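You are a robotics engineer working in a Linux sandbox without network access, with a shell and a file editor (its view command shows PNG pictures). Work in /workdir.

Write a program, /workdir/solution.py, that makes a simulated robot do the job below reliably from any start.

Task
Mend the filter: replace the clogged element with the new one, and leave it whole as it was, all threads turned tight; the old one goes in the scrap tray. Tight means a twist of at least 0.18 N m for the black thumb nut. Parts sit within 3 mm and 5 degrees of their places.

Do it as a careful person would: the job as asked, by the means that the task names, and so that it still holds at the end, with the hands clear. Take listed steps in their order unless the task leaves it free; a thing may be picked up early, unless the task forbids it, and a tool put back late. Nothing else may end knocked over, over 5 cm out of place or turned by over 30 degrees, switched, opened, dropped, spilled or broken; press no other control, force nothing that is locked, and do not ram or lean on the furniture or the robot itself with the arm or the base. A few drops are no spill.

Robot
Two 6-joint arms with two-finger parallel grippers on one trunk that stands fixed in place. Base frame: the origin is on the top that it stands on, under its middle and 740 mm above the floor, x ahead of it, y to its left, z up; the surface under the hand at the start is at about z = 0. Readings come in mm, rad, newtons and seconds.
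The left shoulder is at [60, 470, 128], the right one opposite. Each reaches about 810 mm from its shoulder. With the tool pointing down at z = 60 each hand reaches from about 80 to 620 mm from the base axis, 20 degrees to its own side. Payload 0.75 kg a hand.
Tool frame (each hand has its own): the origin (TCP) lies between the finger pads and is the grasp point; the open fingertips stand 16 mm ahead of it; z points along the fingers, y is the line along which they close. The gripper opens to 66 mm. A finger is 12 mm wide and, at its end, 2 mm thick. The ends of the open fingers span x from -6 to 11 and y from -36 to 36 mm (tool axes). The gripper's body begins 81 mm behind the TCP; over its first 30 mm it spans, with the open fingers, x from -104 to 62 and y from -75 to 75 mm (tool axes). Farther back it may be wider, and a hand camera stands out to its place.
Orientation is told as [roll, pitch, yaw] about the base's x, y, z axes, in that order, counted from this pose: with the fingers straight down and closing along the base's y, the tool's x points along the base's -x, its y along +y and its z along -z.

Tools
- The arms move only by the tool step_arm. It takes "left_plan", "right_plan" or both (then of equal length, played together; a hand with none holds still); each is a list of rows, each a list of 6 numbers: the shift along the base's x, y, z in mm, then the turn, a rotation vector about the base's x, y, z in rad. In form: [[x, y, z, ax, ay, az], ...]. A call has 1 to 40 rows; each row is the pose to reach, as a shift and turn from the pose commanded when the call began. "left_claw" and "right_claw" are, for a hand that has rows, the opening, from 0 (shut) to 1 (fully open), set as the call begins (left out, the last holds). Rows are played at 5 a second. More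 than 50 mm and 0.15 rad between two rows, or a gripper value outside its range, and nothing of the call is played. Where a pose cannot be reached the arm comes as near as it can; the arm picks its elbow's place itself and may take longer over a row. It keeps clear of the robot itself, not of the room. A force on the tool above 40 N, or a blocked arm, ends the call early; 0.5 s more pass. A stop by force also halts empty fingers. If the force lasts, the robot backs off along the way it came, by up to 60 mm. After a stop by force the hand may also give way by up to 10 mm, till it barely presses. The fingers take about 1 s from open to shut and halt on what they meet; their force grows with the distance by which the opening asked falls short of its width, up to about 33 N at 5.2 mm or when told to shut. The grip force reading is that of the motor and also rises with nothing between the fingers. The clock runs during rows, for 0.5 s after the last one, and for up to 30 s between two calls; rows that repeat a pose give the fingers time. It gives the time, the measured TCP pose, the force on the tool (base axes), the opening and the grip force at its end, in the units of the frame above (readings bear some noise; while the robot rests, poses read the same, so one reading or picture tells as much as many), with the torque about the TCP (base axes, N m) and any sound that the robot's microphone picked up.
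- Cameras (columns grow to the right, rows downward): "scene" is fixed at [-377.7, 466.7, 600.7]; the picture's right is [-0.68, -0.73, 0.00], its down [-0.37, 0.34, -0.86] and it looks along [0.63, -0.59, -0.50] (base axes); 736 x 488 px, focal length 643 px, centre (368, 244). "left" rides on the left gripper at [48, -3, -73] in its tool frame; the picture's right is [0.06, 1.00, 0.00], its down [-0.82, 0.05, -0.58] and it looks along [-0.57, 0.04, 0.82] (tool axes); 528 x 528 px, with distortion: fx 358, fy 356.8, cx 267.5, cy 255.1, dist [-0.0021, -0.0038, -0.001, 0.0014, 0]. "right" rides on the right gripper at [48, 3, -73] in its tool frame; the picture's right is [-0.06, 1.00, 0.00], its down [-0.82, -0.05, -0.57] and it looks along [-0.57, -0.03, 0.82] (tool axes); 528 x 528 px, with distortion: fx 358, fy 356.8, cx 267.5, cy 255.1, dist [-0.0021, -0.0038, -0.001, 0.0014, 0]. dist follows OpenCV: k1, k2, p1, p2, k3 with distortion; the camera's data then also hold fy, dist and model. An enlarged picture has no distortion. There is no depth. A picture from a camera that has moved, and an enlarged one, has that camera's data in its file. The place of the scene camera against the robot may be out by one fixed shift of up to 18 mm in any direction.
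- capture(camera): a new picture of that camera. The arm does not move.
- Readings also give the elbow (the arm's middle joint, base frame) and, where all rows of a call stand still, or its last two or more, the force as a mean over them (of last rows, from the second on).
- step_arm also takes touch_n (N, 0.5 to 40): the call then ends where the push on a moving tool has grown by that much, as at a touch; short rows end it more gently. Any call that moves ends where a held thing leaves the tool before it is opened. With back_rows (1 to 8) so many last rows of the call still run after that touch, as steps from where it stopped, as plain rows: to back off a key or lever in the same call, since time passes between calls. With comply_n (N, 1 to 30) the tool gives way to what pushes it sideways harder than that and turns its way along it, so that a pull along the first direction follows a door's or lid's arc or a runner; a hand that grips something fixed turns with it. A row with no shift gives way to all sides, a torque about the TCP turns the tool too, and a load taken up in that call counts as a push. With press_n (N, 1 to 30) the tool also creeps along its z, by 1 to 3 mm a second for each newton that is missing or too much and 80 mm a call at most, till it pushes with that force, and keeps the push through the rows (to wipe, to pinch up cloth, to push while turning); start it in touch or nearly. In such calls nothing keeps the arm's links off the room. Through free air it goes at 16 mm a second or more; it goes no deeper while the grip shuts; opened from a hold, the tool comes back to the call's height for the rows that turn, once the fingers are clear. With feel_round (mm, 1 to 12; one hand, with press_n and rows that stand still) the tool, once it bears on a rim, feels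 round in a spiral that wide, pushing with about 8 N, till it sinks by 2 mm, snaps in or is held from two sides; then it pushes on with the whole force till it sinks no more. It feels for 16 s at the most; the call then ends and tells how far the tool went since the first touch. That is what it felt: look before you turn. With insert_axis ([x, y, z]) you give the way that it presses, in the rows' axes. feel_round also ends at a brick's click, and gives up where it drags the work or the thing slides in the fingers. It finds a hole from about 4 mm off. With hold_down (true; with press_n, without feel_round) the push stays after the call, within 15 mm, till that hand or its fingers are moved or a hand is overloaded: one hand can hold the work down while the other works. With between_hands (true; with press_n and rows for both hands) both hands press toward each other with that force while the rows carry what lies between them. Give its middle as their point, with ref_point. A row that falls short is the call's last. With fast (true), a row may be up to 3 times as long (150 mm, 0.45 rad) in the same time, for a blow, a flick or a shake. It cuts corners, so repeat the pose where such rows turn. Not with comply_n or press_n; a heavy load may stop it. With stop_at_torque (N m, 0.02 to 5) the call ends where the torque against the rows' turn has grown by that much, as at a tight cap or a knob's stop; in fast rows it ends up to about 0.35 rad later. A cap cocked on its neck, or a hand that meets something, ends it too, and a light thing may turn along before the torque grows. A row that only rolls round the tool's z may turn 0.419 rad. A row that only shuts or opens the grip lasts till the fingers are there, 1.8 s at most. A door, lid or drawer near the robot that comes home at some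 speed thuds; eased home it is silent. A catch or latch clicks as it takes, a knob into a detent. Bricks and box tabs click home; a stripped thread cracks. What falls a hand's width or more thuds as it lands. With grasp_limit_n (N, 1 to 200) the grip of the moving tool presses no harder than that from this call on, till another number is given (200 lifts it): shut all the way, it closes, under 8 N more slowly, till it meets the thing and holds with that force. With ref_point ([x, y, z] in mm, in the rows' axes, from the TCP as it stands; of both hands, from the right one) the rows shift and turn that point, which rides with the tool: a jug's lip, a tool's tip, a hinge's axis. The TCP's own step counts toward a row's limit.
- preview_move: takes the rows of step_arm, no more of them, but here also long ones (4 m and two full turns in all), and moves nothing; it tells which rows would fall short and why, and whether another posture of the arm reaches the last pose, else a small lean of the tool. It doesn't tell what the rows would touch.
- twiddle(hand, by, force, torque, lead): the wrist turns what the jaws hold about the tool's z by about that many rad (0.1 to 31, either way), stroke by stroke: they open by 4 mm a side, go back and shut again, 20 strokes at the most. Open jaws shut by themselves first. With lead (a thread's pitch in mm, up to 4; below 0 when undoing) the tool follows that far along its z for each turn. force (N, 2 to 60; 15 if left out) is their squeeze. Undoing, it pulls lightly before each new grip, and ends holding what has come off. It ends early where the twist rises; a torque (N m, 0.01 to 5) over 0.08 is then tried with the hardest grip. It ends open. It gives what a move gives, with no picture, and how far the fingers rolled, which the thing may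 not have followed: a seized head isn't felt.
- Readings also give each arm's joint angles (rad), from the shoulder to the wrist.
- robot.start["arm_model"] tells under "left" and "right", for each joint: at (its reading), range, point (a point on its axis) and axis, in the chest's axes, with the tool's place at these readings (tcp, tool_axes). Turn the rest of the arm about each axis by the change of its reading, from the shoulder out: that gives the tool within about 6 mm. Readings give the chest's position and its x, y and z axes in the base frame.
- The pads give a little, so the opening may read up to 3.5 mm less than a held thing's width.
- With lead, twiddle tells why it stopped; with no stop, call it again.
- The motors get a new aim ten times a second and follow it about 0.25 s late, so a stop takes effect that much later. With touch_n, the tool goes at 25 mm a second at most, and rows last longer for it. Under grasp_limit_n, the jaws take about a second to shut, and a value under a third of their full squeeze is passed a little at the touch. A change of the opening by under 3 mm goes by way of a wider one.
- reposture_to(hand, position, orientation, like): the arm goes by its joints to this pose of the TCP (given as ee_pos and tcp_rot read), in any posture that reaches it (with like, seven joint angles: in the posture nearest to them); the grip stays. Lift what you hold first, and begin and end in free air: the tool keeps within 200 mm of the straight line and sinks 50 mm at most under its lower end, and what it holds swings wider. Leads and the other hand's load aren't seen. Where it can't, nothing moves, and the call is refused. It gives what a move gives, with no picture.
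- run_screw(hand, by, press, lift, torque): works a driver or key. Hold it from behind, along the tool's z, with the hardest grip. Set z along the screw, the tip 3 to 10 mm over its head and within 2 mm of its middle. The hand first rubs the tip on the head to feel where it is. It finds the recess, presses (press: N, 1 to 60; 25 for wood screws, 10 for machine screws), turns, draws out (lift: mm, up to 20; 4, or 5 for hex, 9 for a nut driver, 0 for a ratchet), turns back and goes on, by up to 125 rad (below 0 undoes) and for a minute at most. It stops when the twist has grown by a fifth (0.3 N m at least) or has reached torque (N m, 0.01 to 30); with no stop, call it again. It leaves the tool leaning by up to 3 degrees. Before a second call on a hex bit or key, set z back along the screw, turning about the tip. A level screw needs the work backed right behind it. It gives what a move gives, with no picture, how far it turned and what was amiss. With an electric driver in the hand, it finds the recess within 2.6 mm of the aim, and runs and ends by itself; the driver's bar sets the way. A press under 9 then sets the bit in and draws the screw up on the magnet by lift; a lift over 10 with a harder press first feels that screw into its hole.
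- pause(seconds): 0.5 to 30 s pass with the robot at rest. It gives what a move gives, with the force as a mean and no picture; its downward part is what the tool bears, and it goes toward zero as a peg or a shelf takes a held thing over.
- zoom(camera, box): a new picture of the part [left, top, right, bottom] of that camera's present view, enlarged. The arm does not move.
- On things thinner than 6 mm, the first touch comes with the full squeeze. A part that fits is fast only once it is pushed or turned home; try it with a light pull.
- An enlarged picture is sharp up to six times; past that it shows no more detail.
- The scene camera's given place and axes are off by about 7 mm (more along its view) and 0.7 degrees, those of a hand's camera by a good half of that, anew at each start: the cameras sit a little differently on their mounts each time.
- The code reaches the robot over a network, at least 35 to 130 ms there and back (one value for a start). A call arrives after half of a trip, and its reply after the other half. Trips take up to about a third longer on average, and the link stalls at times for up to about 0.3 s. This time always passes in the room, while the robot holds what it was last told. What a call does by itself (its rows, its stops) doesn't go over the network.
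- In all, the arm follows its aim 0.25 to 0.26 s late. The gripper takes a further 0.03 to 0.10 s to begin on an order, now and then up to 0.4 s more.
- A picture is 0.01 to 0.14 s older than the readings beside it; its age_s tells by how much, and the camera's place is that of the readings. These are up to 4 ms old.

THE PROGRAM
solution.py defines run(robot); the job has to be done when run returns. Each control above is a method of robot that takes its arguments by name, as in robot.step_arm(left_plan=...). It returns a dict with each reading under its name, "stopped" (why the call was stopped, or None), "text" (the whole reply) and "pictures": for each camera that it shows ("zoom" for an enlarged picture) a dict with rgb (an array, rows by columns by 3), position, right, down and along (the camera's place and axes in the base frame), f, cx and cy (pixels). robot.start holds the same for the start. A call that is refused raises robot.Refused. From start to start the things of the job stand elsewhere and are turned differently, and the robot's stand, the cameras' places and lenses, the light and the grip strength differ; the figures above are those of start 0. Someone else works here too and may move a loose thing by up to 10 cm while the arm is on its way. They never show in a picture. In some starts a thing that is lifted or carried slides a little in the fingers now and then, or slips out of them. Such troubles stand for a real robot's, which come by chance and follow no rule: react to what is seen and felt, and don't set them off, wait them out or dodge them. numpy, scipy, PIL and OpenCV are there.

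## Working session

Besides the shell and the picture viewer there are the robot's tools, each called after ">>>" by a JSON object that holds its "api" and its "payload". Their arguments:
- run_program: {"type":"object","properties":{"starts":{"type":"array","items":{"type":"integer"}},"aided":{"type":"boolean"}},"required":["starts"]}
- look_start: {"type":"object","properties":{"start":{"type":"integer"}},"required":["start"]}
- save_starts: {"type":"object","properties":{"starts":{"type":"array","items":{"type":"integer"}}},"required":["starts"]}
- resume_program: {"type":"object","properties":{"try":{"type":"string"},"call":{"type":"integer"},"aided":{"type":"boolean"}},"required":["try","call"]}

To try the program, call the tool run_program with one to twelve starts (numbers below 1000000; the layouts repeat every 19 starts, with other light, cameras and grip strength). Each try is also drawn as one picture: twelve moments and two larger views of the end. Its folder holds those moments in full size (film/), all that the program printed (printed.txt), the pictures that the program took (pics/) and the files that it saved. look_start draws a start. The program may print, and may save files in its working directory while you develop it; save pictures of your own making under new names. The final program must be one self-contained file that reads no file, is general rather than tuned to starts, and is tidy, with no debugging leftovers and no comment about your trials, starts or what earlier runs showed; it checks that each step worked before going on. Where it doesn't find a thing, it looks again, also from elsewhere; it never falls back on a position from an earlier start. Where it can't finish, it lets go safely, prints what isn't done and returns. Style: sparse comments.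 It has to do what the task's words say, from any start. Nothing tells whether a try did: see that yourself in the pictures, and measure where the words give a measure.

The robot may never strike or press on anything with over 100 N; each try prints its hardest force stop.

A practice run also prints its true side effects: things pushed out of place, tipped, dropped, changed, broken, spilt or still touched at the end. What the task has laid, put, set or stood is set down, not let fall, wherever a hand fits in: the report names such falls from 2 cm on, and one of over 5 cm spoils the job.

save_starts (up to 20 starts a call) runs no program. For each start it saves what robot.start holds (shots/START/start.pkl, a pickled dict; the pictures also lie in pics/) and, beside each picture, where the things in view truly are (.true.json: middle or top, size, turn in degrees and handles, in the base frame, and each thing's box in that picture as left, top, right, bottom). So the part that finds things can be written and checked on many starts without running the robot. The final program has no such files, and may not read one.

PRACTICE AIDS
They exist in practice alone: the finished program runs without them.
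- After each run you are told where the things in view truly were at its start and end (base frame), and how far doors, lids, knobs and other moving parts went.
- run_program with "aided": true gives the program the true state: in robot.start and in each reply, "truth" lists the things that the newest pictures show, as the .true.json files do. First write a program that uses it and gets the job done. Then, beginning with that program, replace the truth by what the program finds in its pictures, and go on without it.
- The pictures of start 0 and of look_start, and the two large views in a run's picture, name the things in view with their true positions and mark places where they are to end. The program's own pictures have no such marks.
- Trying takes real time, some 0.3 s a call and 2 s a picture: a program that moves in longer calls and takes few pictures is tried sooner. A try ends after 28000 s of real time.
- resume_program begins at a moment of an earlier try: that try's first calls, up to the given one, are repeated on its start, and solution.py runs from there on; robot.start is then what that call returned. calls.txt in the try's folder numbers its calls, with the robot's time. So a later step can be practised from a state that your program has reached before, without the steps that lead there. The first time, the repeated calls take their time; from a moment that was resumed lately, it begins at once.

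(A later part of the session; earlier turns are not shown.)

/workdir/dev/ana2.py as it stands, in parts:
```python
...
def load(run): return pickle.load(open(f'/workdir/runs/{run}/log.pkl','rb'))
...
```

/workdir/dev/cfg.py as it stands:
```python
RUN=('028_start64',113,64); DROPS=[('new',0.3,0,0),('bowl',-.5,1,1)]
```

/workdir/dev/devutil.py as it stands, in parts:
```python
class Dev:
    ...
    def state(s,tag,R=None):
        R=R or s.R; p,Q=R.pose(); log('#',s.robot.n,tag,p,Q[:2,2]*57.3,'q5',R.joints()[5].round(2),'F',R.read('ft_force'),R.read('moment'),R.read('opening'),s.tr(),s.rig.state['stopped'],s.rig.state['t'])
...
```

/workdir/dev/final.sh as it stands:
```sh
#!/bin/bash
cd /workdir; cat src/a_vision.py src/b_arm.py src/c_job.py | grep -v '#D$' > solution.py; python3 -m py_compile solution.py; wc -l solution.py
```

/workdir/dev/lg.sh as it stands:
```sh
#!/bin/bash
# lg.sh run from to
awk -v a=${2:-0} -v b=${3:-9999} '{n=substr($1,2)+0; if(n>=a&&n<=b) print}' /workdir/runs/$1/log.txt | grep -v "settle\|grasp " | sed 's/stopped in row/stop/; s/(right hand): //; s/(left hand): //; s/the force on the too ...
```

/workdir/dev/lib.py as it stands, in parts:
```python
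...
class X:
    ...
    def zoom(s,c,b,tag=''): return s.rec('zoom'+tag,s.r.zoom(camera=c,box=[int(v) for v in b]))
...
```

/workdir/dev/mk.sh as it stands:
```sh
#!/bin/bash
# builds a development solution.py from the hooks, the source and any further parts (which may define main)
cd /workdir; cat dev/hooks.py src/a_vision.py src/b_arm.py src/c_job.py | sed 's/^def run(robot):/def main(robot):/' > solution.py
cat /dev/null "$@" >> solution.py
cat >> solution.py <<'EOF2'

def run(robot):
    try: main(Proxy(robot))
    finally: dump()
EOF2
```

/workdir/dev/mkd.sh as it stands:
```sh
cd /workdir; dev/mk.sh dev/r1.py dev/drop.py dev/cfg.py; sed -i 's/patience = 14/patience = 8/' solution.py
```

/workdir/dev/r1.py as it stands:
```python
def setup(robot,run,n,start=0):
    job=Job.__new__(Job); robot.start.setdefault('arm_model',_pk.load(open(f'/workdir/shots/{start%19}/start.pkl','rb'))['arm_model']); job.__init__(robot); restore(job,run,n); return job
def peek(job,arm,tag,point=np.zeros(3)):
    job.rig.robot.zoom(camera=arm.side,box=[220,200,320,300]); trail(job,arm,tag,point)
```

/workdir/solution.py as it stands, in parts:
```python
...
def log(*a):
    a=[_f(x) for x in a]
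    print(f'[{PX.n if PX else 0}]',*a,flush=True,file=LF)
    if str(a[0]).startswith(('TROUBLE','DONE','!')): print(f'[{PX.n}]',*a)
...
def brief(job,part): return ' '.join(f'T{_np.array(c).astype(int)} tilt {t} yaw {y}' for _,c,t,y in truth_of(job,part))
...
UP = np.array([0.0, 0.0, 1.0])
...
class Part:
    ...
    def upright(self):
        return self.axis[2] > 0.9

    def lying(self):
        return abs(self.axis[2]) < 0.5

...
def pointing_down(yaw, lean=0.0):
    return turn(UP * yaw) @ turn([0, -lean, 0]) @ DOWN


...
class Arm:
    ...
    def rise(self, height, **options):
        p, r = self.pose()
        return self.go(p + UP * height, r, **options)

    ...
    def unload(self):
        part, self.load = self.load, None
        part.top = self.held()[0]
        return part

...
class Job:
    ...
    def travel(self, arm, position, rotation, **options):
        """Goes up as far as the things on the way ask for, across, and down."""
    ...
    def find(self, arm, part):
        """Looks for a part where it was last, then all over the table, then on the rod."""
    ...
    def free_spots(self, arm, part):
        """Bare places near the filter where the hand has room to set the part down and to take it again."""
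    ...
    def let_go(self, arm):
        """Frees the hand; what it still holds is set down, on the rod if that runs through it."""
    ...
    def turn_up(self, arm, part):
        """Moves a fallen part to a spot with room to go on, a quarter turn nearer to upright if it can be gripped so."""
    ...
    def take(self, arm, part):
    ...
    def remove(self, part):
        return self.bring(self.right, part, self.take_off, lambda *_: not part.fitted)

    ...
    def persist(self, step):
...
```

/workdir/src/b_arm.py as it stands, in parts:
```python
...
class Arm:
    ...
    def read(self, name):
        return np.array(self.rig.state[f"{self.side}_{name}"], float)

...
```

>>> {"api": "run_program", "payload": {"starts": [200,201,202,203,204,205,206,207,208,209,210,211]}}

```text
start 200: the program ran to its end; ended at 560 s after 302 calls; force stops 0; side effects: none; picture: runs/037_start200/film.png
truly, at the start (base frame, mm): element middle [88.0, -216.0, 28.0], turned -130.0 degrees; clear filter bowl middle [205.0, -10.0, 80.0], turned -90.0 degrees; black thumb nut middle [205.0, -10.0, 126.0], turned -90.0 degrees; clogged element middle [205.0, -10.0, 79.0], turned -90.0 degrees; scrap tray top [92.0, 180.0, 4.0], turned -79.0 degrees; filter leaflet middle [472.0, -160.0, 133.0], turned -82.0 degrees; scrap tray middle [92.0, 180.0, 18.0], turned -79.0 degrees
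truly, at the end (base frame, mm): element middle [206.0, -10.0, 79.0], turned -160.0 degrees; clear filter bowl middle [205.0, -10.0, 80.0], turned -89.0 degrees; black thumb nut middle [205.0, -10.0, 125.0], turned 74.0 degrees; clogged element middle [96.0, 182.0, 32.0], turned -75.0 degrees; scrap tray top [92.0, 181.0, 4.0], turned -79.0 degrees; filter leaflet middle [472.0, -160.0, 133.0], turned -82.0 degrees; scrap tray middle [92.0, 181.0, 18.0], turned -79.0 degrees
The filter is mended.

start 201: the program ran to its end; ended at 575 s after 294 calls; force stops 0; side effects: none; picture: runs/037_start201/film.png
truly, at the start (base frame, mm): element middle [190.0, -194.0, 28.0], turned -127.0 degrees; clear filter bowl middle [255.0, -110.0, 80.0], turned -90.0 degrees; black thumb nut middle [255.0, -110.0, 126.0], turned -90.0 degrees; clogged element middle [255.0, -110.0, 79.0], turned -90.0 degrees; scrap tray top [290.0, 87.0, 4.0], turned -69.0 degrees; medium yellow-capped cup middle [433.0, 525.0, 84.0], turned 95.0 degrees; small yellow-capped cup middle [461.0, 460.0, 79.0], turned 169.0 degrees; large blue-capped cup middle [457.0, 590.0, 88.0], turned -50.0 degrees; large yellow-capped cup middle [429.0, 660.0, 88.0], turned -53.0 degrees; medium yellow-capped cup middle [459.0, 725.0, 84.0], turned 58.0 degrees; filter leaflet middle [585.0, -146.0, 133.0], turned -106.0 degrees; scrap tray middle [290.0, 87.0, 18.0], turned -69.0 degrees
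truly, at the end (base frame, mm): element middle [255.0, -110.0, 79.0], turned 88.0 degrees; clear filter bowl middle [255.0, -111.0, 80.0], turned -90.0 degrees; black thumb nut middle [255.0, -110.0, 125.0], turned 99.0 degrees; clogged element middle [297.0, 85.0, 32.0], turned -75.0 degrees; scrap tray top [292.0, 85.0, 4.0], turned -69.0 degrees; small yellow-capped cup middle [461.0, 460.0, 79.0], turned 169.0 degrees; medium yellow-capped cup middle [433.0, 525.0, 84.0], turned 95.0 degrees; large blue-capped cup middle [457.0, 590.0, 88.0], turned -50.0 degrees; scrap tray middle [292.0, 85.0, 18.0], turned -69.0 degrees; large yellow-capped cup middle [429.0, 660.0, 88.0], turned -53.0 degrees; filter leaflet middle [585.0, -146.0, 133.0], turned -106.0 degrees
[163] ! trouble the new element is no longer in its place
Looking again: the new element is no longer in its place.
The filter is mended.

start 202: the program ran to its end; ended at 571 s after 307 calls; force stops 0; side effects: none; picture: runs/037_start202/film.png
truly, at the start (base frame, mm): element middle [258.0, -220.0, 28.0], turned -116.0 degrees; clear filter bowl middle [205.0, -10.0, 80.0], turned -90.0 degrees; black thumb nut middle [205.0, -10.0, 126.0], turned -90.0 degrees; clogged element middle [205.0, -10.0, 79.0], turned -90.0 degrees; scrap tray top [239.0, 205.0, 4.0], turned -109.0 degrees; scrap tray middle [239.0, 205.0, 18.0], turned -109.0 degrees; filter leaflet middle [532.0, 33.0, 133.0], turned -99.0 degrees
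truly, at the end (base frame, mm): element middle [205.0, -11.0, 79.0], turned -149.0 degrees; clear filter bowl middle [205.0, -11.0, 80.0], turned -152.0 degrees; black thumb nut middle [205.0, -10.0, 125.0], turned 106.0 degrees; clogged element middle [240.0, 202.0, 32.0], turned -75.0 degrees; scrap tray top [239.0, 205.0, 4.0], turned -109.0 degrees; scrap tray middle [239.0, 205.0, 18.0], turned -109.0 degrees; small yellow-capped cup middle [411.0, 560.0, 79.0], turned 169.0 degrees; medium yellow-capped cup middle [383.0, 625.0, 84.0], turned 95.0 degrees; large blue-capped cup middle [407.0, 690.0, 88.0], turned -50.0 degrees; filter leaflet middle [532.0, 33.0, 133.0], turned -99.0 degrees
The filter is mended.

start 203: the program ran to its end; ended at 543 s after 300 calls; force stops 0; side effects: none; picture: runs/037_start203/film.png
truly, at the start (base frame, mm): element middle [224.0, -284.0, 28.0], turned -67.0 degrees; clear filter bowl middle [205.0, -60.0, 80.0], turned -90.0 degrees; black thumb nut middle [205.0, -60.0, 126.0], turned -90.0 degrees; clogged element middle [205.0, -60.0, 79.0], turned -90.0 degrees; scrap tray top [222.0, 146.0, 4.0], turned -85.0 degrees; scrap tray middle [222.0, 146.0, 18.0], turned -85.0 degrees; filter leaflet middle [476.0, -199.0, 133.0], turned -89.0 degrees
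truly, at the end (base frame, mm): element middle [205.0, -60.0, 79.0], turned -66.0 degrees; clear filter bowl middle [205.0, -61.0, 80.0], turned -106.0 degrees; black thumb nut middle [205.0, -60.0, 125.0], turned 125.0 degrees; clogged element middle [224.0, 141.0, 32.0], turned -75.0 degrees; scrap tray top [223.0, 145.0, 4.0], turned -85.0 degrees; filter leaflet middle [476.0, -199.0, 133.0], turned -89.0 degrees; scrap tray middle [223.0, 145.0, 18.0], turned -85.0 degrees
[185] ! trouble the bowl is no longer in its place
Looking again: the bowl is no longer in its place.
The filter is mended.

start 204: the program ran to its end; ended at 555 s after 304 calls; force stops 0; side effects: none; picture: runs/037_start204/film.png
truly, at the start (base frame, mm): element middle [176.0, -206.0, 28.0], turned 66.0 degrees; clear filter bowl middle [155.0, -10.0, 80.0], turned -90.0 degrees; black thumb nut middle [155.0, -10.0, 126.0], turned -90.0 degrees; clogged element middle [155.0, -10.0, 79.0], turned -90.0 degrees; scrap tray top [100.0, 205.0, 4.0], turned -106.0 degrees; filter leaflet middle [448.0, -87.0, 133.0], turned -71.0 degrees; scrap tray middle [100.0, 205.0, 18.0], turned -106.0 degrees
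truly, at the end (base frame, mm): element middle [155.0, -11.0, 79.0], turned 66.0 degrees; clear filter bowl middle [155.0, -11.0, 80.0], turned -89.0 degrees; black thumb nut middle [155.0, -10.0, 125.0], turned 80.0 degrees; clogged element middle [100.0, 203.0, 32.0], turned -105.0 degrees; scrap tray top [100.0, 203.0, 4.0], turned -106.0 degrees; scrap tray middle [100.0, 203.0, 18.0], turned -106.0 degrees; filter leaflet middle [448.0, -87.0, 133.0], turned -71.0 degrees
The filter is mended.

start 205: the program ran to its end; ended at 578 s after 302 calls; force stops 0; side effects: none; picture: runs/037_start205/film.png
truly, at the start (base frame, mm): element middle [163.0, -119.0, 28.0], turned -72.0 degrees; clear filter bowl middle [255.0, -60.0, 80.0], turned -90.0 degrees; black thumb nut middle [255.0, -60.0, 126.0], turned -90.0 degrees; clogged element middle [255.0, -60.0, 79.0], turned -90.0 degrees; scrap tray top [230.0, 159.0, 4.0], turned -78.0 degrees; scrap tray middle [230.0, 159.0, 18.0], turned -78.0 degrees; filter leaflet middle [551.0, -98.0, 133.0], turned -72.0 degrees
truly, at the end (base frame, mm): element middle [255.0, -61.0, 79.0], turned 62.0 degrees; clear filter bowl middle [255.0, -61.0, 80.0], turned -90.0 degrees; black thumb nut middle [255.0, -60.0, 125.0], turned 23.0 degrees; clogged element middle [233.0, 155.0, 32.0], turned -75.0 degrees; scrap tray top [231.0, 157.0, 4.0], turned -78.0 degrees; small yellow-capped cup middle [461.0, 510.0, 79.0], turned 169.0 degrees; scrap tray middle [231.0, 157.0, 18.0], turned -78.0 degrees; filter leaflet middle [551.0, -98.0, 133.0], turned -72.0 degrees
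[225] ! trouble the thumb nut is no longer in its place
Looking again: the thumb nut is no longer in its place.
The filter is mended.

start 206: the program ran to its end; ended at 614 s after 333 calls; force stops 0; side effects: none; picture: runs/037_start206/film.png
truly, at the start (base frame, mm): element middle [316.0, -290.0, 28.0], turned -47.0 degrees; clear filter bowl middle [255.0, -10.0, 80.0], turned -90.0 degrees; black thumb nut middle [255.0, -10.0, 126.0], turned -90.0 degrees; clogged element middle [255.0, -10.0, 79.0], turned -90.0 degrees; scrap tray top [274.0, 223.0, 4.0], turned -121.0 degrees; filter leaflet middle [505.0, 67.0, 133.0], turned -88.0 degrees; scrap tray middle [274.0, 223.0, 18.0], turned -121.0 degrees
truly, at the end (base frame, mm): element middle [256.0, -9.0, 79.0], turned -46.0 degrees; clear filter bowl middle [255.0, -10.0, 80.0], turned -90.0 degrees; black thumb nut middle [255.0, -10.0, 125.0], turned 168.0 degrees; clogged element middle [281.0, 224.0, 32.0], turned -75.0 degrees; scrap tray top [275.0, 222.0, 4.0], turned -121.0 degrees; scrap tray middle [275.0, 222.0, 18.0], turned -121.0 degrees; small yellow-capped cup middle [461.0, 560.0, 79.0], turned 169.0 degrees; medium yellow-capped cup middle [433.0, 625.0, 84.0], turned 95.0 degrees; filter leaflet middle [505.0, 67.0, 133.0], turned -88.0 degrees; large blue-capped cup middle [457.0, 690.0, 88.0], turned -50.0 degrees
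The filter is mended.

start 207: the program ran to its end; ended at 598 s after 308 calls; force stops 0; side effects: none; picture: runs/037_start207/film.png
truly, at the start (base frame, mm): element middle [169.0, -256.0, 28.0], turned 32.0 degrees; clear filter bowl middle [205.0, -10.0, 80.0], turned -90.0 degrees; black thumb nut middle [205.0, -10.0, 126.0], turned -90.0 degrees; clogged element middle [205.0, -10.0, 79.0], turned -90.0 degrees; scrap tray top [103.0, 213.0, 4.0], turned -87.0 degrees; filter leaflet middle [492.0, 58.0, 133.0], turned -97.0 degrees; scrap tray middle [103.0, 213.0, 18.0], turned -87.0 degrees
truly, at the end (base frame, mm): element middle [205.0, -10.0, 79.0], turned 31.0 degrees; clear filter bowl middle [205.0, -9.0, 80.0], turned -124.0 degrees; black thumb nut middle [205.0, -10.0, 125.0], turned 26.0 degrees; clogged element middle [111.0, 211.0, 32.0], turned -120.0 degrees; scrap tray top [103.0, 212.0, 4.0], turned -87.0 degrees; small yellow-capped cup middle [411.0, 560.0, 79.0], turned 169.0 degrees; scrap tray middle [103.0, 212.0, 18.0], turned -87.0 degrees; medium yellow-capped cup middle [383.0, 625.0, 84.0], turned 95.0 degrees; filter leaflet middle [492.0, 58.0, 133.0], turned -97.0 degrees; large blue-capped cup middle [407.0, 690.0, 88.0], turned -50.0 degrees
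The filter is mended.

start 208: the program ran to its end; ended at 599 s after 321 calls; force stops 0; side effects: none; picture: runs/037_start208/film.png
truly, at the start (base frame, mm): element middle [266.0, -139.0, 28.0], turned -18.0 degrees; clear filter bowl middle [205.0, -10.0, 80.0], turned -90.0 degrees; black thumb nut middle [205.0, -10.0, 126.0], turned -90.0 degrees; clogged element middle [205.0, -10.0, 79.0], turned -90.0 degrees; scrap tray top [90.0, 162.0, 4.0], turned -58.0 degrees; filter leaflet middle [530.0, 27.0, 133.0], turned -100.0 degrees; scrap tray middle [90.0, 162.0, 18.0], turned -58.0 degrees
truly, at the end (base frame, mm): element middle [205.0, -9.0, 79.0], turned -19.0 degrees; clear filter bowl middle [205.0, -11.0, 80.0], turned -90.0 degrees; black thumb nut middle [205.0, -10.0, 125.0], turned 75.0 degrees; clogged element middle [95.0, 159.0, 32.0], turned -90.0 degrees; scrap tray top [90.0, 162.0, 4.0], turned -58.0 degrees; small yellow-capped cup middle [411.0, 560.0, 79.0], turned 169.0 degrees; medium yellow-capped cup middle [383.0, 625.0, 84.0], turned 95.0 degrees; scrap tray middle [90.0, 162.0, 18.0], turned -58.0 degrees; large blue-capped cup middle [407.0, 690.0, 88.0], turned -50.0 degrees
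The filter is mended.

start 209: the program ran to its end; ended at 545 s after 293 calls; force stops 0; side effects: none; picture: runs/037_start209/film.png
truly, at the start (base frame, mm): element middle [258.0, -204.0, 28.0], turned 82.0 degrees; clear filter bowl middle [205.0, -10.0, 80.0], turned -90.0 degrees; black thumb nut middle [205.0, -10.0, 126.0], turned -90.0 degrees; clogged element middle [205.0, -10.0, 79.0], turned -90.0 degrees; scrap tray top [161.0, 153.0, 4.0], turned -62.0 degrees; filter leaflet middle [457.0, -102.0, 133.0], turned -79.0 degrees; scrap tray middle [161.0, 153.0, 18.0], turned -62.0 degrees
truly, at the end (base frame, mm): element middle [206.0, -10.0, 79.0], turned 82.0 degrees; clear filter bowl middle [205.0, -9.0, 80.0], turned -92.0 degrees; black thumb nut middle [205.0, -10.0, 125.0], turned 110.0 degrees; clogged element middle [164.0, 152.0, 32.0], turned -75.0 degrees; scrap tray top [161.0, 153.0, 4.0], turned -62.0 degrees; scrap tray middle [161.0, 153.0, 18.0], turned -62.0 degrees; filter leaflet middle [457.0, -102.0, 133.0], turned -79.0 degrees
The filter is mended.

start 210: the program ran to its end; ended at 615 s after 315 calls; force stops 0; side effects: none; picture: runs/037_start210/film.png
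truly, at the start (base frame, mm): element middle [192.0, -146.0, 28.0], turned -69.0 degrees; clear filter bowl middle [155.0, -10.0, 80.0], turned -90.0 degrees; black thumb nut middle [155.0, -10.0, 126.0], turned -90.0 degrees; clogged element middle [155.0, -10.0, 79.0], turned -90.0 degrees; scrap tray top [84.0, 151.0, 4.0], turned -99.0 degrees; filter leaflet middle [410.0, -22.0, 133.0], turned -85.0 degrees; scrap tray middle [84.0, 151.0, 18.0], turned -99.0 degrees
truly, at the end (base frame, mm): element middle [156.0, -9.0, 79.0], turned -68.0 degrees; clear filter bowl middle [155.0, -10.0, 80.0], turned -91.0 degrees; black thumb nut middle [155.0, -10.0, 125.0], turned -151.0 degrees; clogged element middle [87.0, 149.0, 32.0], turned -120.0 degrees; scrap tray top [84.0, 149.0, 4.0], turned -99.0 degrees; scrap tray middle [84.0, 149.0, 18.0], turned -99.0 degrees; filter leaflet middle [410.0, -22.0, 133.0], turned -85.0 degrees
The filter is mended.

start 211: the program ran to its end; ended at 555 s after 289 calls; force stops 0; side effects: none; picture: runs/037_start211/film.png
truly, at the start (base frame, mm): element middle [302.0, 32.0, 28.0], turned 51.0 degrees; clear filter bowl middle [255.0, -60.0, 80.0], turned -90.0 degrees; black thumb nut middle [255.0, -60.0, 126.0], turned -90.0 degrees; clogged element middle [255.0, -60.0, 79.0], turned -90.0 degrees; scrap tray top [254.0, 190.0, 4.0], turned -75.0 degrees; scrap tray middle [254.0, 190.0, 18.0], turned -75.0 degrees; filter leaflet middle [565.0, -43.0, 133.0], turned -71.0 degrees
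truly, at the end (base frame, mm): element middle [255.0, -59.0, 79.0], turned -8.0 degrees; clear filter bowl middle [255.0, -60.0, 80.0], turned -90.0 degrees; black thumb nut middle [255.0, -60.0, 125.0], turned 79.0 degrees; clogged element middle [247.0, 178.0, 32.0], turned -76.0 degrees; scrap tray top [255.0, 189.0, 4.0], turned -76.0 degrees; scrap tray middle [255.0, 189.0, 18.0], turned -76.0 degrees
The filter is mended.
```

```bash
cd /workdir; for s in 200 201 202 203 204 205 206 207 208 209 210 211; do echo -n "$s: "; grep "twist" runs/037_start$s/log.txt | tail -2 | tr '\n' ' '; echo -n " | "; grep -c '!' runs/037_start$s/log.txt; grep '!' runs/037_start$s/log.txt | cut -c1-150; done; cat runs/037_start200/printed.txt; ls runs/037_start200
```

```text
200: [293]    twist 0.35 -0.59 [294]    twist 0.37 -0.54  | 0
201: [286]    twist 0.32 -0.18 [287]    twist 0.39 -0.14  | 1
[163] ! trouble the new element is no longer in its place
202: [298]    twist 0.30 -1.03 [299]    twist 0.36 -0.98  | 0
203: [291]    twist 0.31 -0.39 [292]    twist 0.43 -0.35  | 1
[185] ! trouble the bowl is no longer in its place
204: [295]    twist 0.30 -0.45 [296]    twist 0.37 -0.40  | 0
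205: [294]    twist 0.34 -0.36 [295]    twist 0.42 -0.32  | 1
[225] ! trouble the thumb nut is no longer in its place
206: [325]    twist 0.34 -0.53 [326]    twist 0.42 -0.49  | 0
207: [300]    twist 0.31 -0.33 [301]    twist 0.37 -0.29  | 0
208: [312]    twist 0.35 -0.50 [313]    twist 0.39 -0.46  | 0
209: [284]    twist 0.36 -0.72 [285]    twist 0.42 -0.67  | 0
210: [307]    twist 0.34 -0.56 [308]    twist 0.43 -0.52  | 0
211: [280]    twist 0.34 -0.68 [281]    twist 0.36 -0.64  | 0
The filter is mended.
calls.txt
film
film.png
log.pkl
log.txt
pics
printed.txt
solution.py
```

View /workdir/runs/037_start211/film.png

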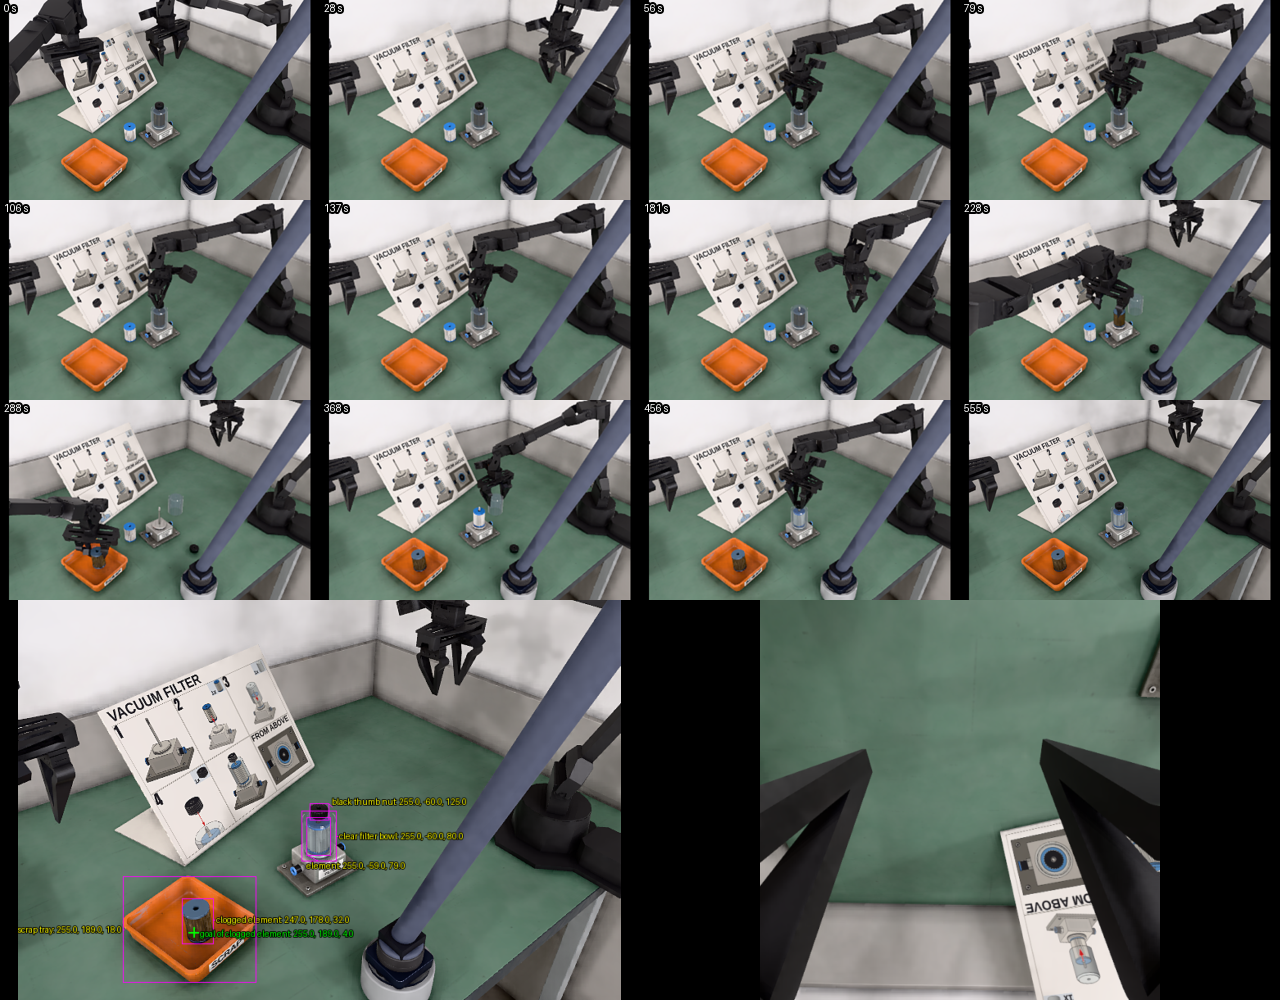

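```bash
cd /workdir; dev/final.sh; cp solution.py old/final_037.py; dev/mkd.sh; cat dev/cfg.py
```

```text
1426 solution.py
RUN=('028_start64',113,64); DROPS=[('new',0.3,0,0),('bowl',-.5,1,1)]
```

>>> {"api": "resume_program", "payload": {"try": "028_start64", "call": 113, "aided": true}}

```text
start 64: the program crashed; ended at 500 s after 138 calls; force stops 0; side effects: none; picture: runs/038_start64/film.png
truly, at the start (base frame, mm): element middle [129.0, -159.0, 28.0], turned 80.0 degrees; clear filter bowl middle [155.0, -60.0, 80.0], turned -90.0 degrees; black thumb nut middle [155.0, -60.0, 126.0], turned -90.0 degrees; clogged element middle [155.0, -60.0, 79.0], turned -90.0 degrees; scrap tray top [116.0, 133.0, 4.0], turned -90.0 degrees; filter leaflet middle [469.0, -97.0, 133.0], turned -106.0 degrees; scrap tray middle [116.0, 133.0, 18.0], turned -90.0 degrees
truly, at the end (base frame, mm): 
[132] ! dropped new element T[279 -55  20] tilt 90 yaw 101.0
[138] !  make out new element [278.0 -47.3 21.4] [9.8 2.2 -0.1] 0.62  T[279 -55  20] tilt 90 yaw 101.0
[165] !  make out new element [434.2 -410.7 23.6] [10.0 0.3 -0.1] 0.62 0.61 T[ 432 -413   19] tilt 90 yaw 90.0
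[191] !  make out new element [433.8 -405.3 31.5] [-0.0 0.0 10.0] 0.86 0.06 
[191] ! result True new element  t 368.20
[209] ! dropped bowl 
[216] !  make out bowl [243.9 -257.9 34.3] [-8.9 4.5 -0.1] 0.81 0.39 
[238] !  make out bowl [196.6 -230.4 33.5] [-5.3 8.5 -0.0] 0.82 0.56 
Traceback (most recent call last):
  File "solution.py", line 1550, in run
    try: main(Proxy(robot))
         ~~~~^^^^^^^^^^^^^^
  File "solution.py", line 1542, in main
    job.turn_up(job.right,part); job.find(job.right,part)
    ~~~~~~~~~~~^^^^^^^^^^^^^^^^
  File "solution.py", line 1220, in turn_up
    if poses and self.set_down(arm, spot, self.carry(arm, spot, poses)):
                 ~~~~~~~~~~~~~^^^^^^^^^^^^^^^^^^^^^^^^^^^^^^^^^^^^^^^^^
  File "solution.py", line 1130, in set_down
    arm.go(*arm.pose_for(foot + UP * 14, rotation), pace=8, touch_n=15)
    ~~~~~~^^^^^^^^^^^^^^^^^^^^^^^^^^^^^^^^^^^^^^^^^^^^^^^^^^^^^^^^^^^^^
  File "solution.py", line 625, in go
    return self.follow(path[1:], **options)
           ~~~~~~~~~~~^^^^^^^^^^^^^^^^^^^^^
  File "solution.py", line 606, in follow
    raise Trouble(f"the {self.unload().name} slipped out of the fingers")
<run_path>.Trouble: the bowl slipped out of the fingers
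```

```bash
cd /workdir; dev/lg.sh 038_start64 205 260; cat dev/sh.py
```

```text
[209] ! dropped bowl 
[213] lumps [135.0 -105.0 28.5] 0.56 [240.0 -255.0 28.5] 0.56 [335.0 -345.0 28.5] 0.33 [345.0 -240.0 28.5] 0.31 [485.0 265.0 28.5] 0.35 [675.0 -340.0 28.5] 0.33
[216] ! make out bowl [243.9 -257.9 34.3] [-8.9 4.5 -0.1] 0.81 0.39 
[216] rotation [-26.9 -0.0] 0.00
[219] pinpoint bowl [280.6 -276.2 32.6] 0.68 
[224] spot [200.0 -235.0 0.0] 62.00 0.00
[224] rotation [-58.5 -0.6] 0.00
[229] >> step_arm {'touch_n': 8} -> stop 9 touch
[230] down [-0.1 2.4 3.9] 
[235] lumps [115.0 -95.0 28.5] 0.55 [185.0 -100.0 28.5] 0.31 [200.0 -230.0 28.5] 0.60 [325.0 90.0 28.5] 0.31 [340.0 -240.0 28.5] 0.36 [425.0 275.0 28.5] 0.43
[238] ! make out bowl [196.6 -230.4 33.5] [-5.3 8.5 -0.0] 0.82 0.56 
[238] rotation [-58.3 -34.4] 0.00
[241] pinpoint bowl [222.3 -267.5 33.2] 0.74 
[245] spot [200.0 -235.0 0.0] 62.00 0.00
[245] rotation [121.3 55.7] 0.00
[250] >> step_arm {'touch_n': 15} -> stop 3 the held thing left the tool; the commanded pose is now the meas 
exec(open('/workdir/dev/ana2.py').read())
def V(k): d=k['view']; return View(d['picture'],d['position'],d['axes'],d['hand'])
def views(run,name=None): return [k for t,k in load(run) if t=='view' and (name is None or k['name']==name)]
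PARTS={p.name:p for p in(NUT,BOWL,OLD_ELEMENT,NEW_ELEMENT)}
def plain(k,size=400): return label(cv2.resize((255*(k['view']['picture']['rgb']/255.)**.7).astype(np.uint8),(size,size),interpolation=cv2.INTER_AREA),f"{k['n']} {k['name']} {k.get('part','')}")
if __name__=='__main__':
    ks=[k for k in views(sys.argv[1]) if len(sys.argv)<3 or k['name'] in sys.argv[2:] or str(k['n']) in sys.argv[2:]]
    save([plain(k,380) for k in ks],min(4,len(ks)))
```

View /workdir/runs/038_start64/film.png

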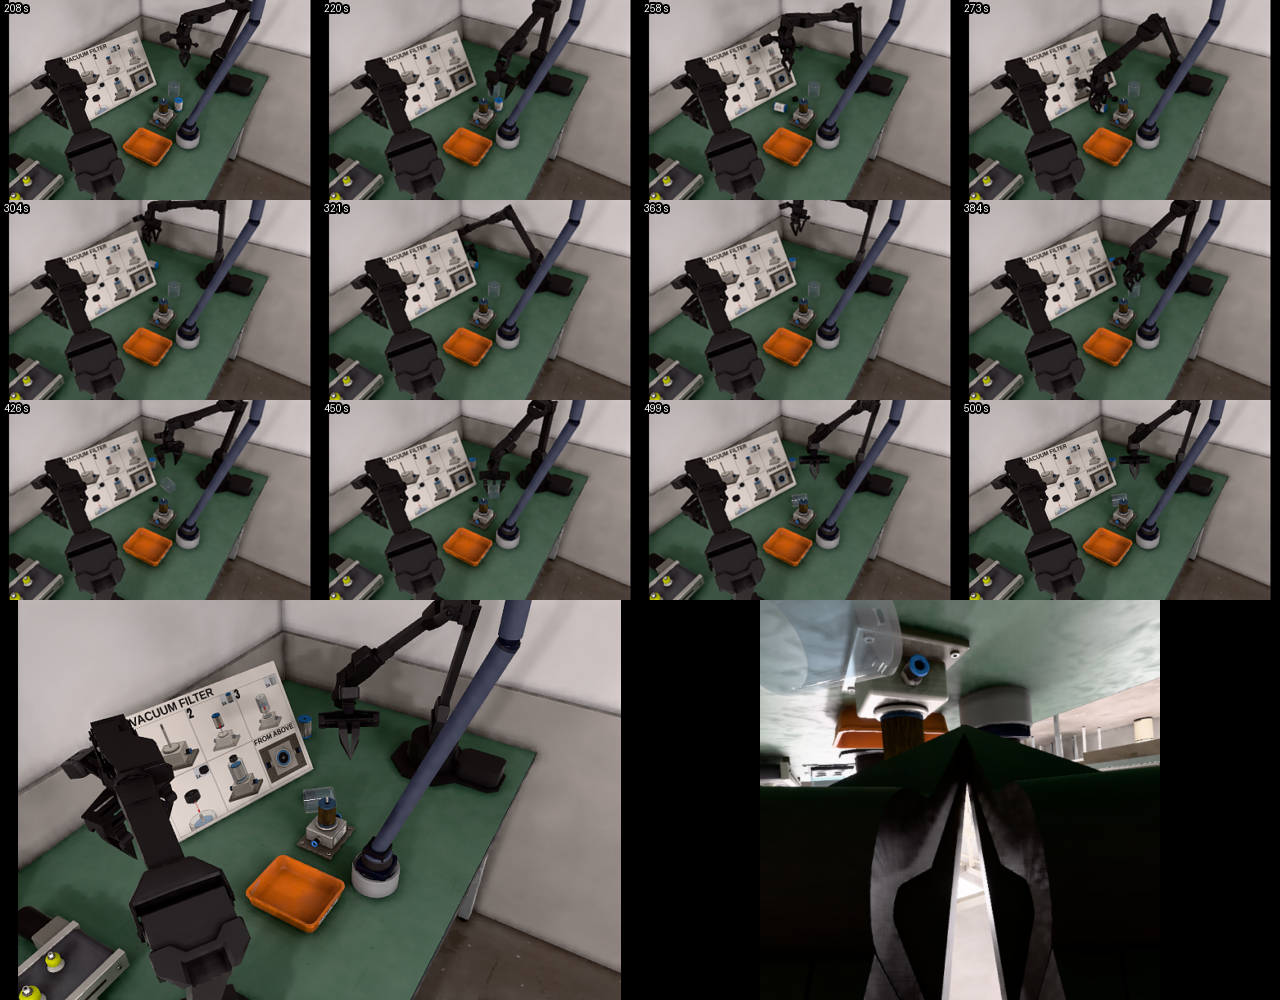

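```bash
cd /workdir; python3 - <<'E'
import pickle,numpy as np
exec(open('dev/ana2.py').read())
for t,k in load('038_start64'):
    if 'res' in k and k['n']>=239:
        r=k['res']; print(k['n'],t,r.get('t'),r.get('right_ee_pos'),r.get('right_opening'),r.get('right_gripper_force'),r.get('right_ft_force'),[ (x['centre'],x['tilt']) for x in r.get('truth',[]) if 'bowl' in x['name']], str(r.get('stopped'))[:200])
E
python3 dev/sh.py 038_start64 fallen pinpoint; ls runs/038_start64/pics | tail -8
```

```text
239 step_arm 471.6 [214.3, -272.3, 155.6] 66.1 0.1 [4.5, 2.3, 2.0] [] None
240 step_arm 473.3 [213.0, -274.4, 86.3] 66.1 0.1 [0.2, -0.1, 2.8] [] None
241 zoom None None None None None [] None
242 step_arm 474.9 [215.3, -273.8, 74.1] 66.1 0.0 [0.1, -0.4, 3.6] [] None
243 step_arm 478.2 [196.6, -246.7, 27.2] 66.1 0.2 [2.3, -0.9, 3.1] [] None
244 step_arm 479.6 [196.2, -247.2, 25.7] 56.4 32.6 [2.9, 1.0, 2.6] [] None
245 step_arm 481.1 [196.9, -247.3, 49.1] 56.4 32.4 [0.0, 0.2, -4.9] [] None
246 step_arm 483.4 [199.1, -246.3, 156.3] 56.4 33.1 [0.5, 1.1, -6.0] [] None
247 step_arm 492.1 [191.9, -242.1, 153.2] 56.4 32.9 [0.4, 1.6, 1.5] [] None
248 step_arm 496.9 [191.6, -240.5, 152.9] 56.4 32.1 [0.0, 1.6, 0.0] [] None
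249 step_arm 498.1 [190.9, -240.9, 116.5] 57.4 0.2 [0.3, 0.1, 4.0] [] None
250 step_arm 499.3 [189.5, -241.8, 110.8] 0.0 25.3 [-1.3, 0.4, -2.0] [] stopped in row 3 (right hand): the held thing left the tool; the commanded pose is now the measured one
251 reposture_to 500.2 [189.5, -241.9, 110.9] 0.0 25.3 [-1.1, -1.2, -0.6] [] None
278_right.json
278_right.png
280_right.json
280_right.png
281_zoom.json
281_zoom.png
285_zoom.json
285_zoom.png
```

View /workdir/pics/m.png

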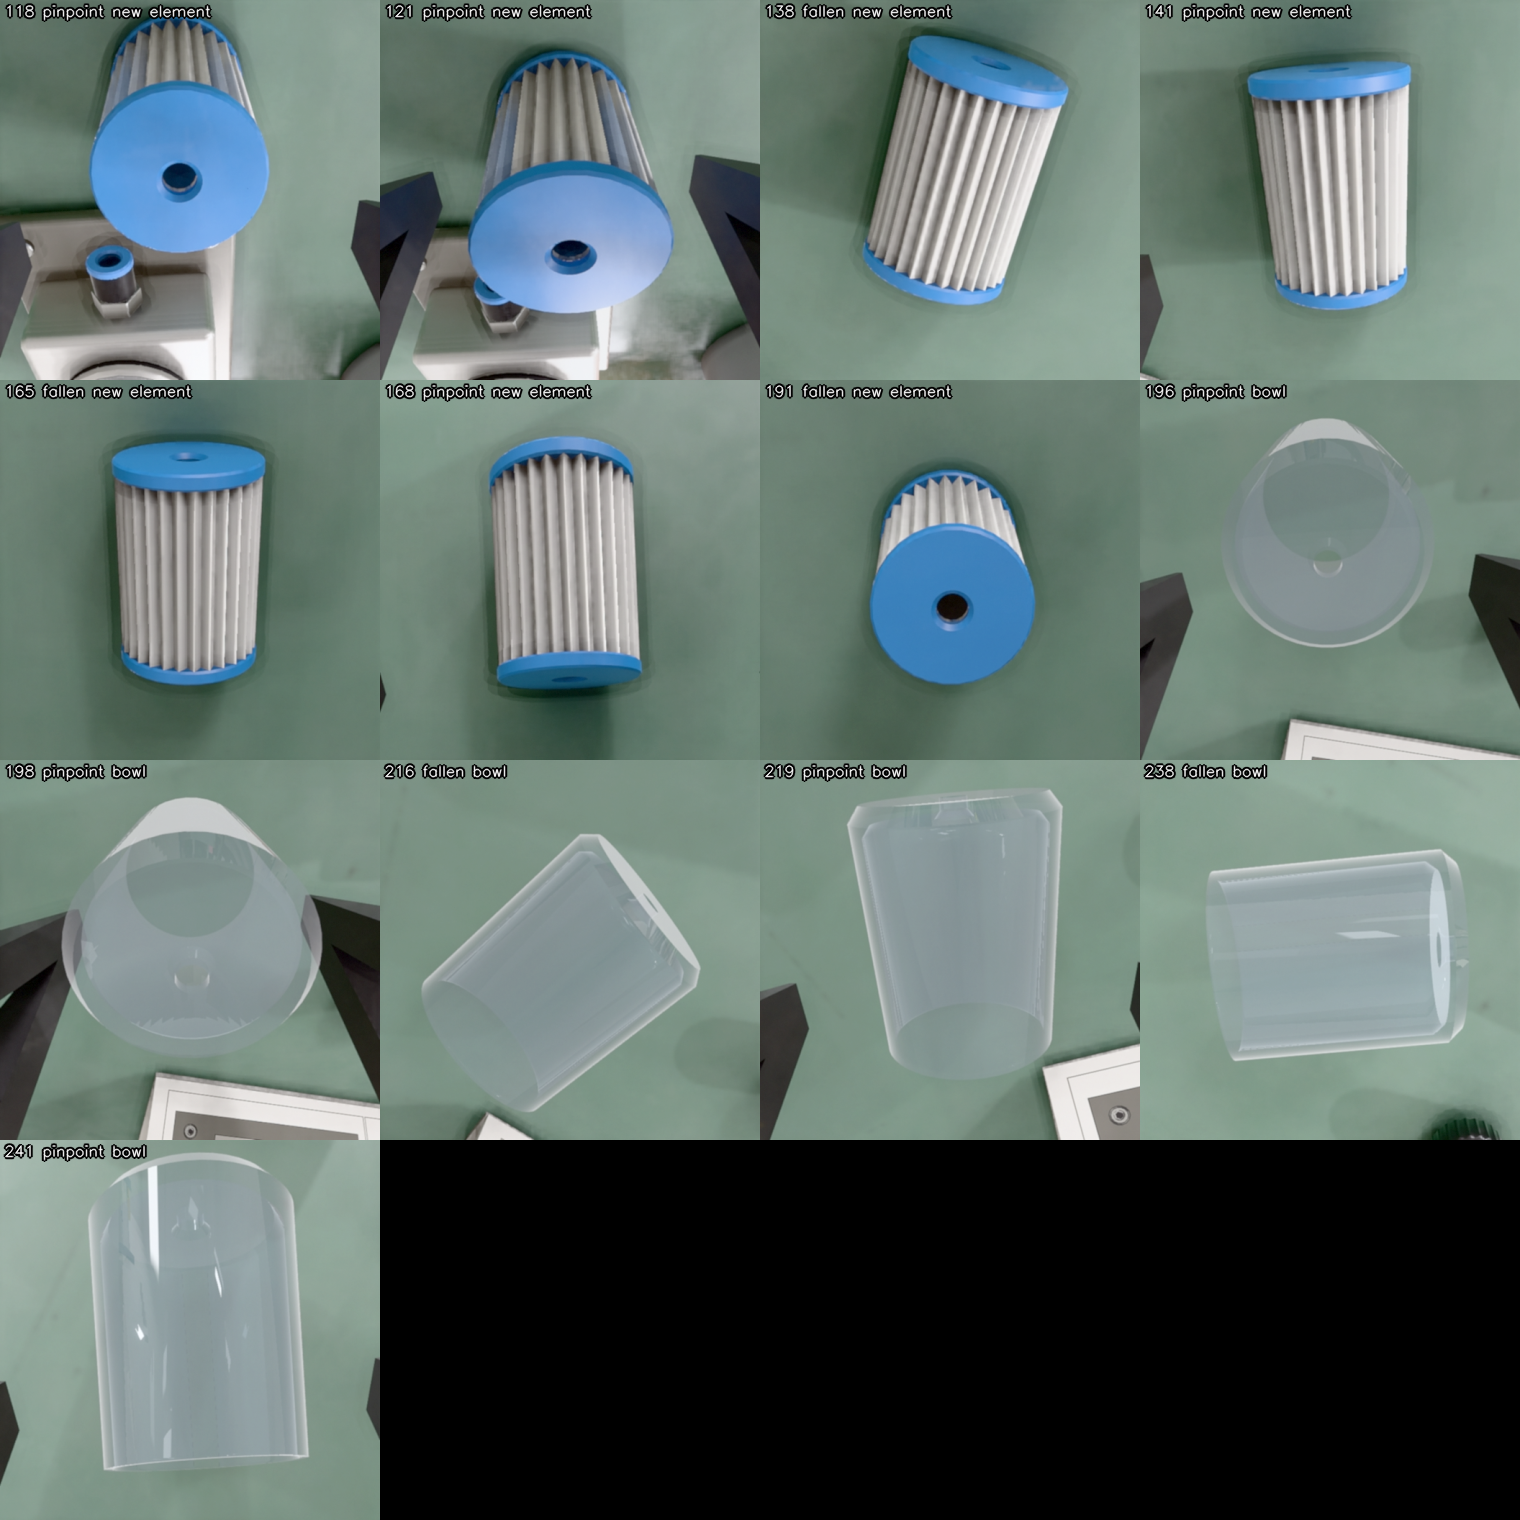

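```bash
cd /workdir; cat > dev/drop.py <<'E'
def inject(job,part,yaw,which,seed):
    arm=job.left if part is job.old else job.right
    job.find(arm,part); job.take(arm,part)
    spots=list(itertools.islice(job.free_spots(arm,part),4)); spot=spots[min(which,len(spots)-1)]
    r=pointing_down(yaw,1.0); low=(r@(arm.load_top-arm.load_axis*part.height))[2]-part.width/2*.84
    job.travel(arm,spot+UP*max(18-low,42),r)
    job.rig.step(**{arm.side+'_plan':[[0]*6]*8,arm.side+'_claw':1.}); part.fell=True; arm.unload(); arm.rise(60)
    job.rig.robot.zoom(camera='scene',box=[100,50,700,448]); log('! dropped',part.name,brief(job,part))
def flip(job,part):
    real=job.make_out
    def flipped(arm,part,*a):
        ok=real(arm,part,*a)
        if ok: part.top,part.axis=part.top-part.axis*part.height,-part.axis
        return ok
    job.make_out=flipped
    def step():
        job.let_go(job.right); part.fell=True; job.find(job.right,part)
        if part.upright(): return True
        was=part.lying(); job.turn_up(job.right,part)
        return was and job.last_tipped
    job.persist(step)
    del job.make_out; part.fell=True; log('! flipped',brief(job,part))
def main(robot):
    run,n,start=RUN
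    job=setup(robot,run,n,start)
    for a in(job.left,job.right): a.load_height=None
    g=job.grasp
    def grasp(arm,part,up=UP): job.last_tipped=abs(up[2])<.5; g(arm,part,up)
    job.grasp=grasp
    for i,(name,yaw,which,fl) in enumerate(DROPS):
        part=getattr(job,name)
        if part is job.old: job.persist(job.hand_over)
        try: inject(job,part,yaw,which,start+i)
        except Trouble as e: log('! inject',e)
        if fl: flip(job,part)
        ok=job.persist(job.discard if part is job.old else lambda: job.remove(part)); log('! result',ok,part.name,brief(job,part),'t',job.rig.state['t'])
        if not ok: break
E
echo "RUN=('028_start65',118,65); DROPS=[('bowl',-.5,0,1),('old',-.4,0,0)]" > dev/cfg.py; dev/mkd.sh; python3 -m py_compile solution.py
```

```text
(no output)
```

>>> {"api": "resume_program", "payload": {"try": "028_start65", "call": 118, "aided": true}}

```text
start 65: the program ran to its end; ended at 604 s after 183 calls; force stops 0; side effects: none; picture: runs/039_start65/film.png
truly, at the start (base frame, mm): element middle [230.0, -185.0, 28.0], turned -32.0 degrees; clear filter bowl middle [205.0, -10.0, 80.0], turned -90.0 degrees; black thumb nut middle [205.0, -10.0, 126.0], turned -90.0 degrees; clogged element middle [205.0, -10.0, 79.0], turned -90.0 degrees; scrap tray top [274.0, 211.0, 4.0], turned -77.0 degrees; scrap tray middle [274.0, 211.0, 18.0], turned -77.0 degrees; filter leaflet middle [493.0, 46.0, 133.0], turned -90.0 degrees
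truly, at the end (base frame, mm): element middle [230.0, -185.0, 28.0], turned -32.0 degrees; clear filter bowl middle [316.0, -226.0, 36.0], turned 161.0 degrees; black thumb nut middle [111.0, -119.0, 10.0], turned -141.0 degrees; clogged element middle [283.0, 208.0, 24.0], turned -135.0 degrees; scrap tray top [279.0, 211.0, 4.0], turned -77.0 degrees; scrap tray middle [279.0, 211.0, 18.0], turned -77.0 degrees; filter leaflet middle [493.0, 46.0, 133.0], turned -90.0 degrees
[140] ! dropped bowl T[ 342 -236   29] tilt 90 yaw -118.0
[147] !  make out bowl [350.6 -220.5 38.4] [-8.9 4.6 -0.0] 0.86 0.43 T[ 342 -236   29] tilt 90 yaw -118.0
[175] ! flipped T[ 303 -115   36] tilt 180 yaw 31.0
[182] !  make out bowl [306.6 -98.6 41.2] [-0.0 0.0 -10.0] 0.80 0.47 T[ 303 -115   36] tilt 180 yaw 31.0
[206] !  make out bowl [384.6 -275.0 38.8] [10.0 0.4 0.0] 0.82 0.44 T[ 374 -287   29] tilt 90 yaw 92.0
[232] !  make out bowl [323.7 -210.4 44.5] [0.0 -0.0 10.0] 0.71 0.54 T[ 316 -226   36] tilt 0 yaw 161.0
[232] ! result True bowl T[ 316 -226   36] tilt 0 yaw 161.0 t 451.50
[264] ! dropped clogged element T[137  86  20] tilt 90 yaw -110.0
[271] !  make out clogged element [138.5 103.4 15.3] [-9.4 3.4 0.1] 0.59 0.11 T[137  86  20] tilt 90 yaw -110.0
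[299] !  make out clogged element [275.6 223.6 17.4] [-7.1 7.0 0.2] 0.69 0.20 T[283 208  24] tilt 90 yaw -135.0
[301] ! result True clogged element T[283 208  24] tilt 90 yaw -135.0 t 603.80
```

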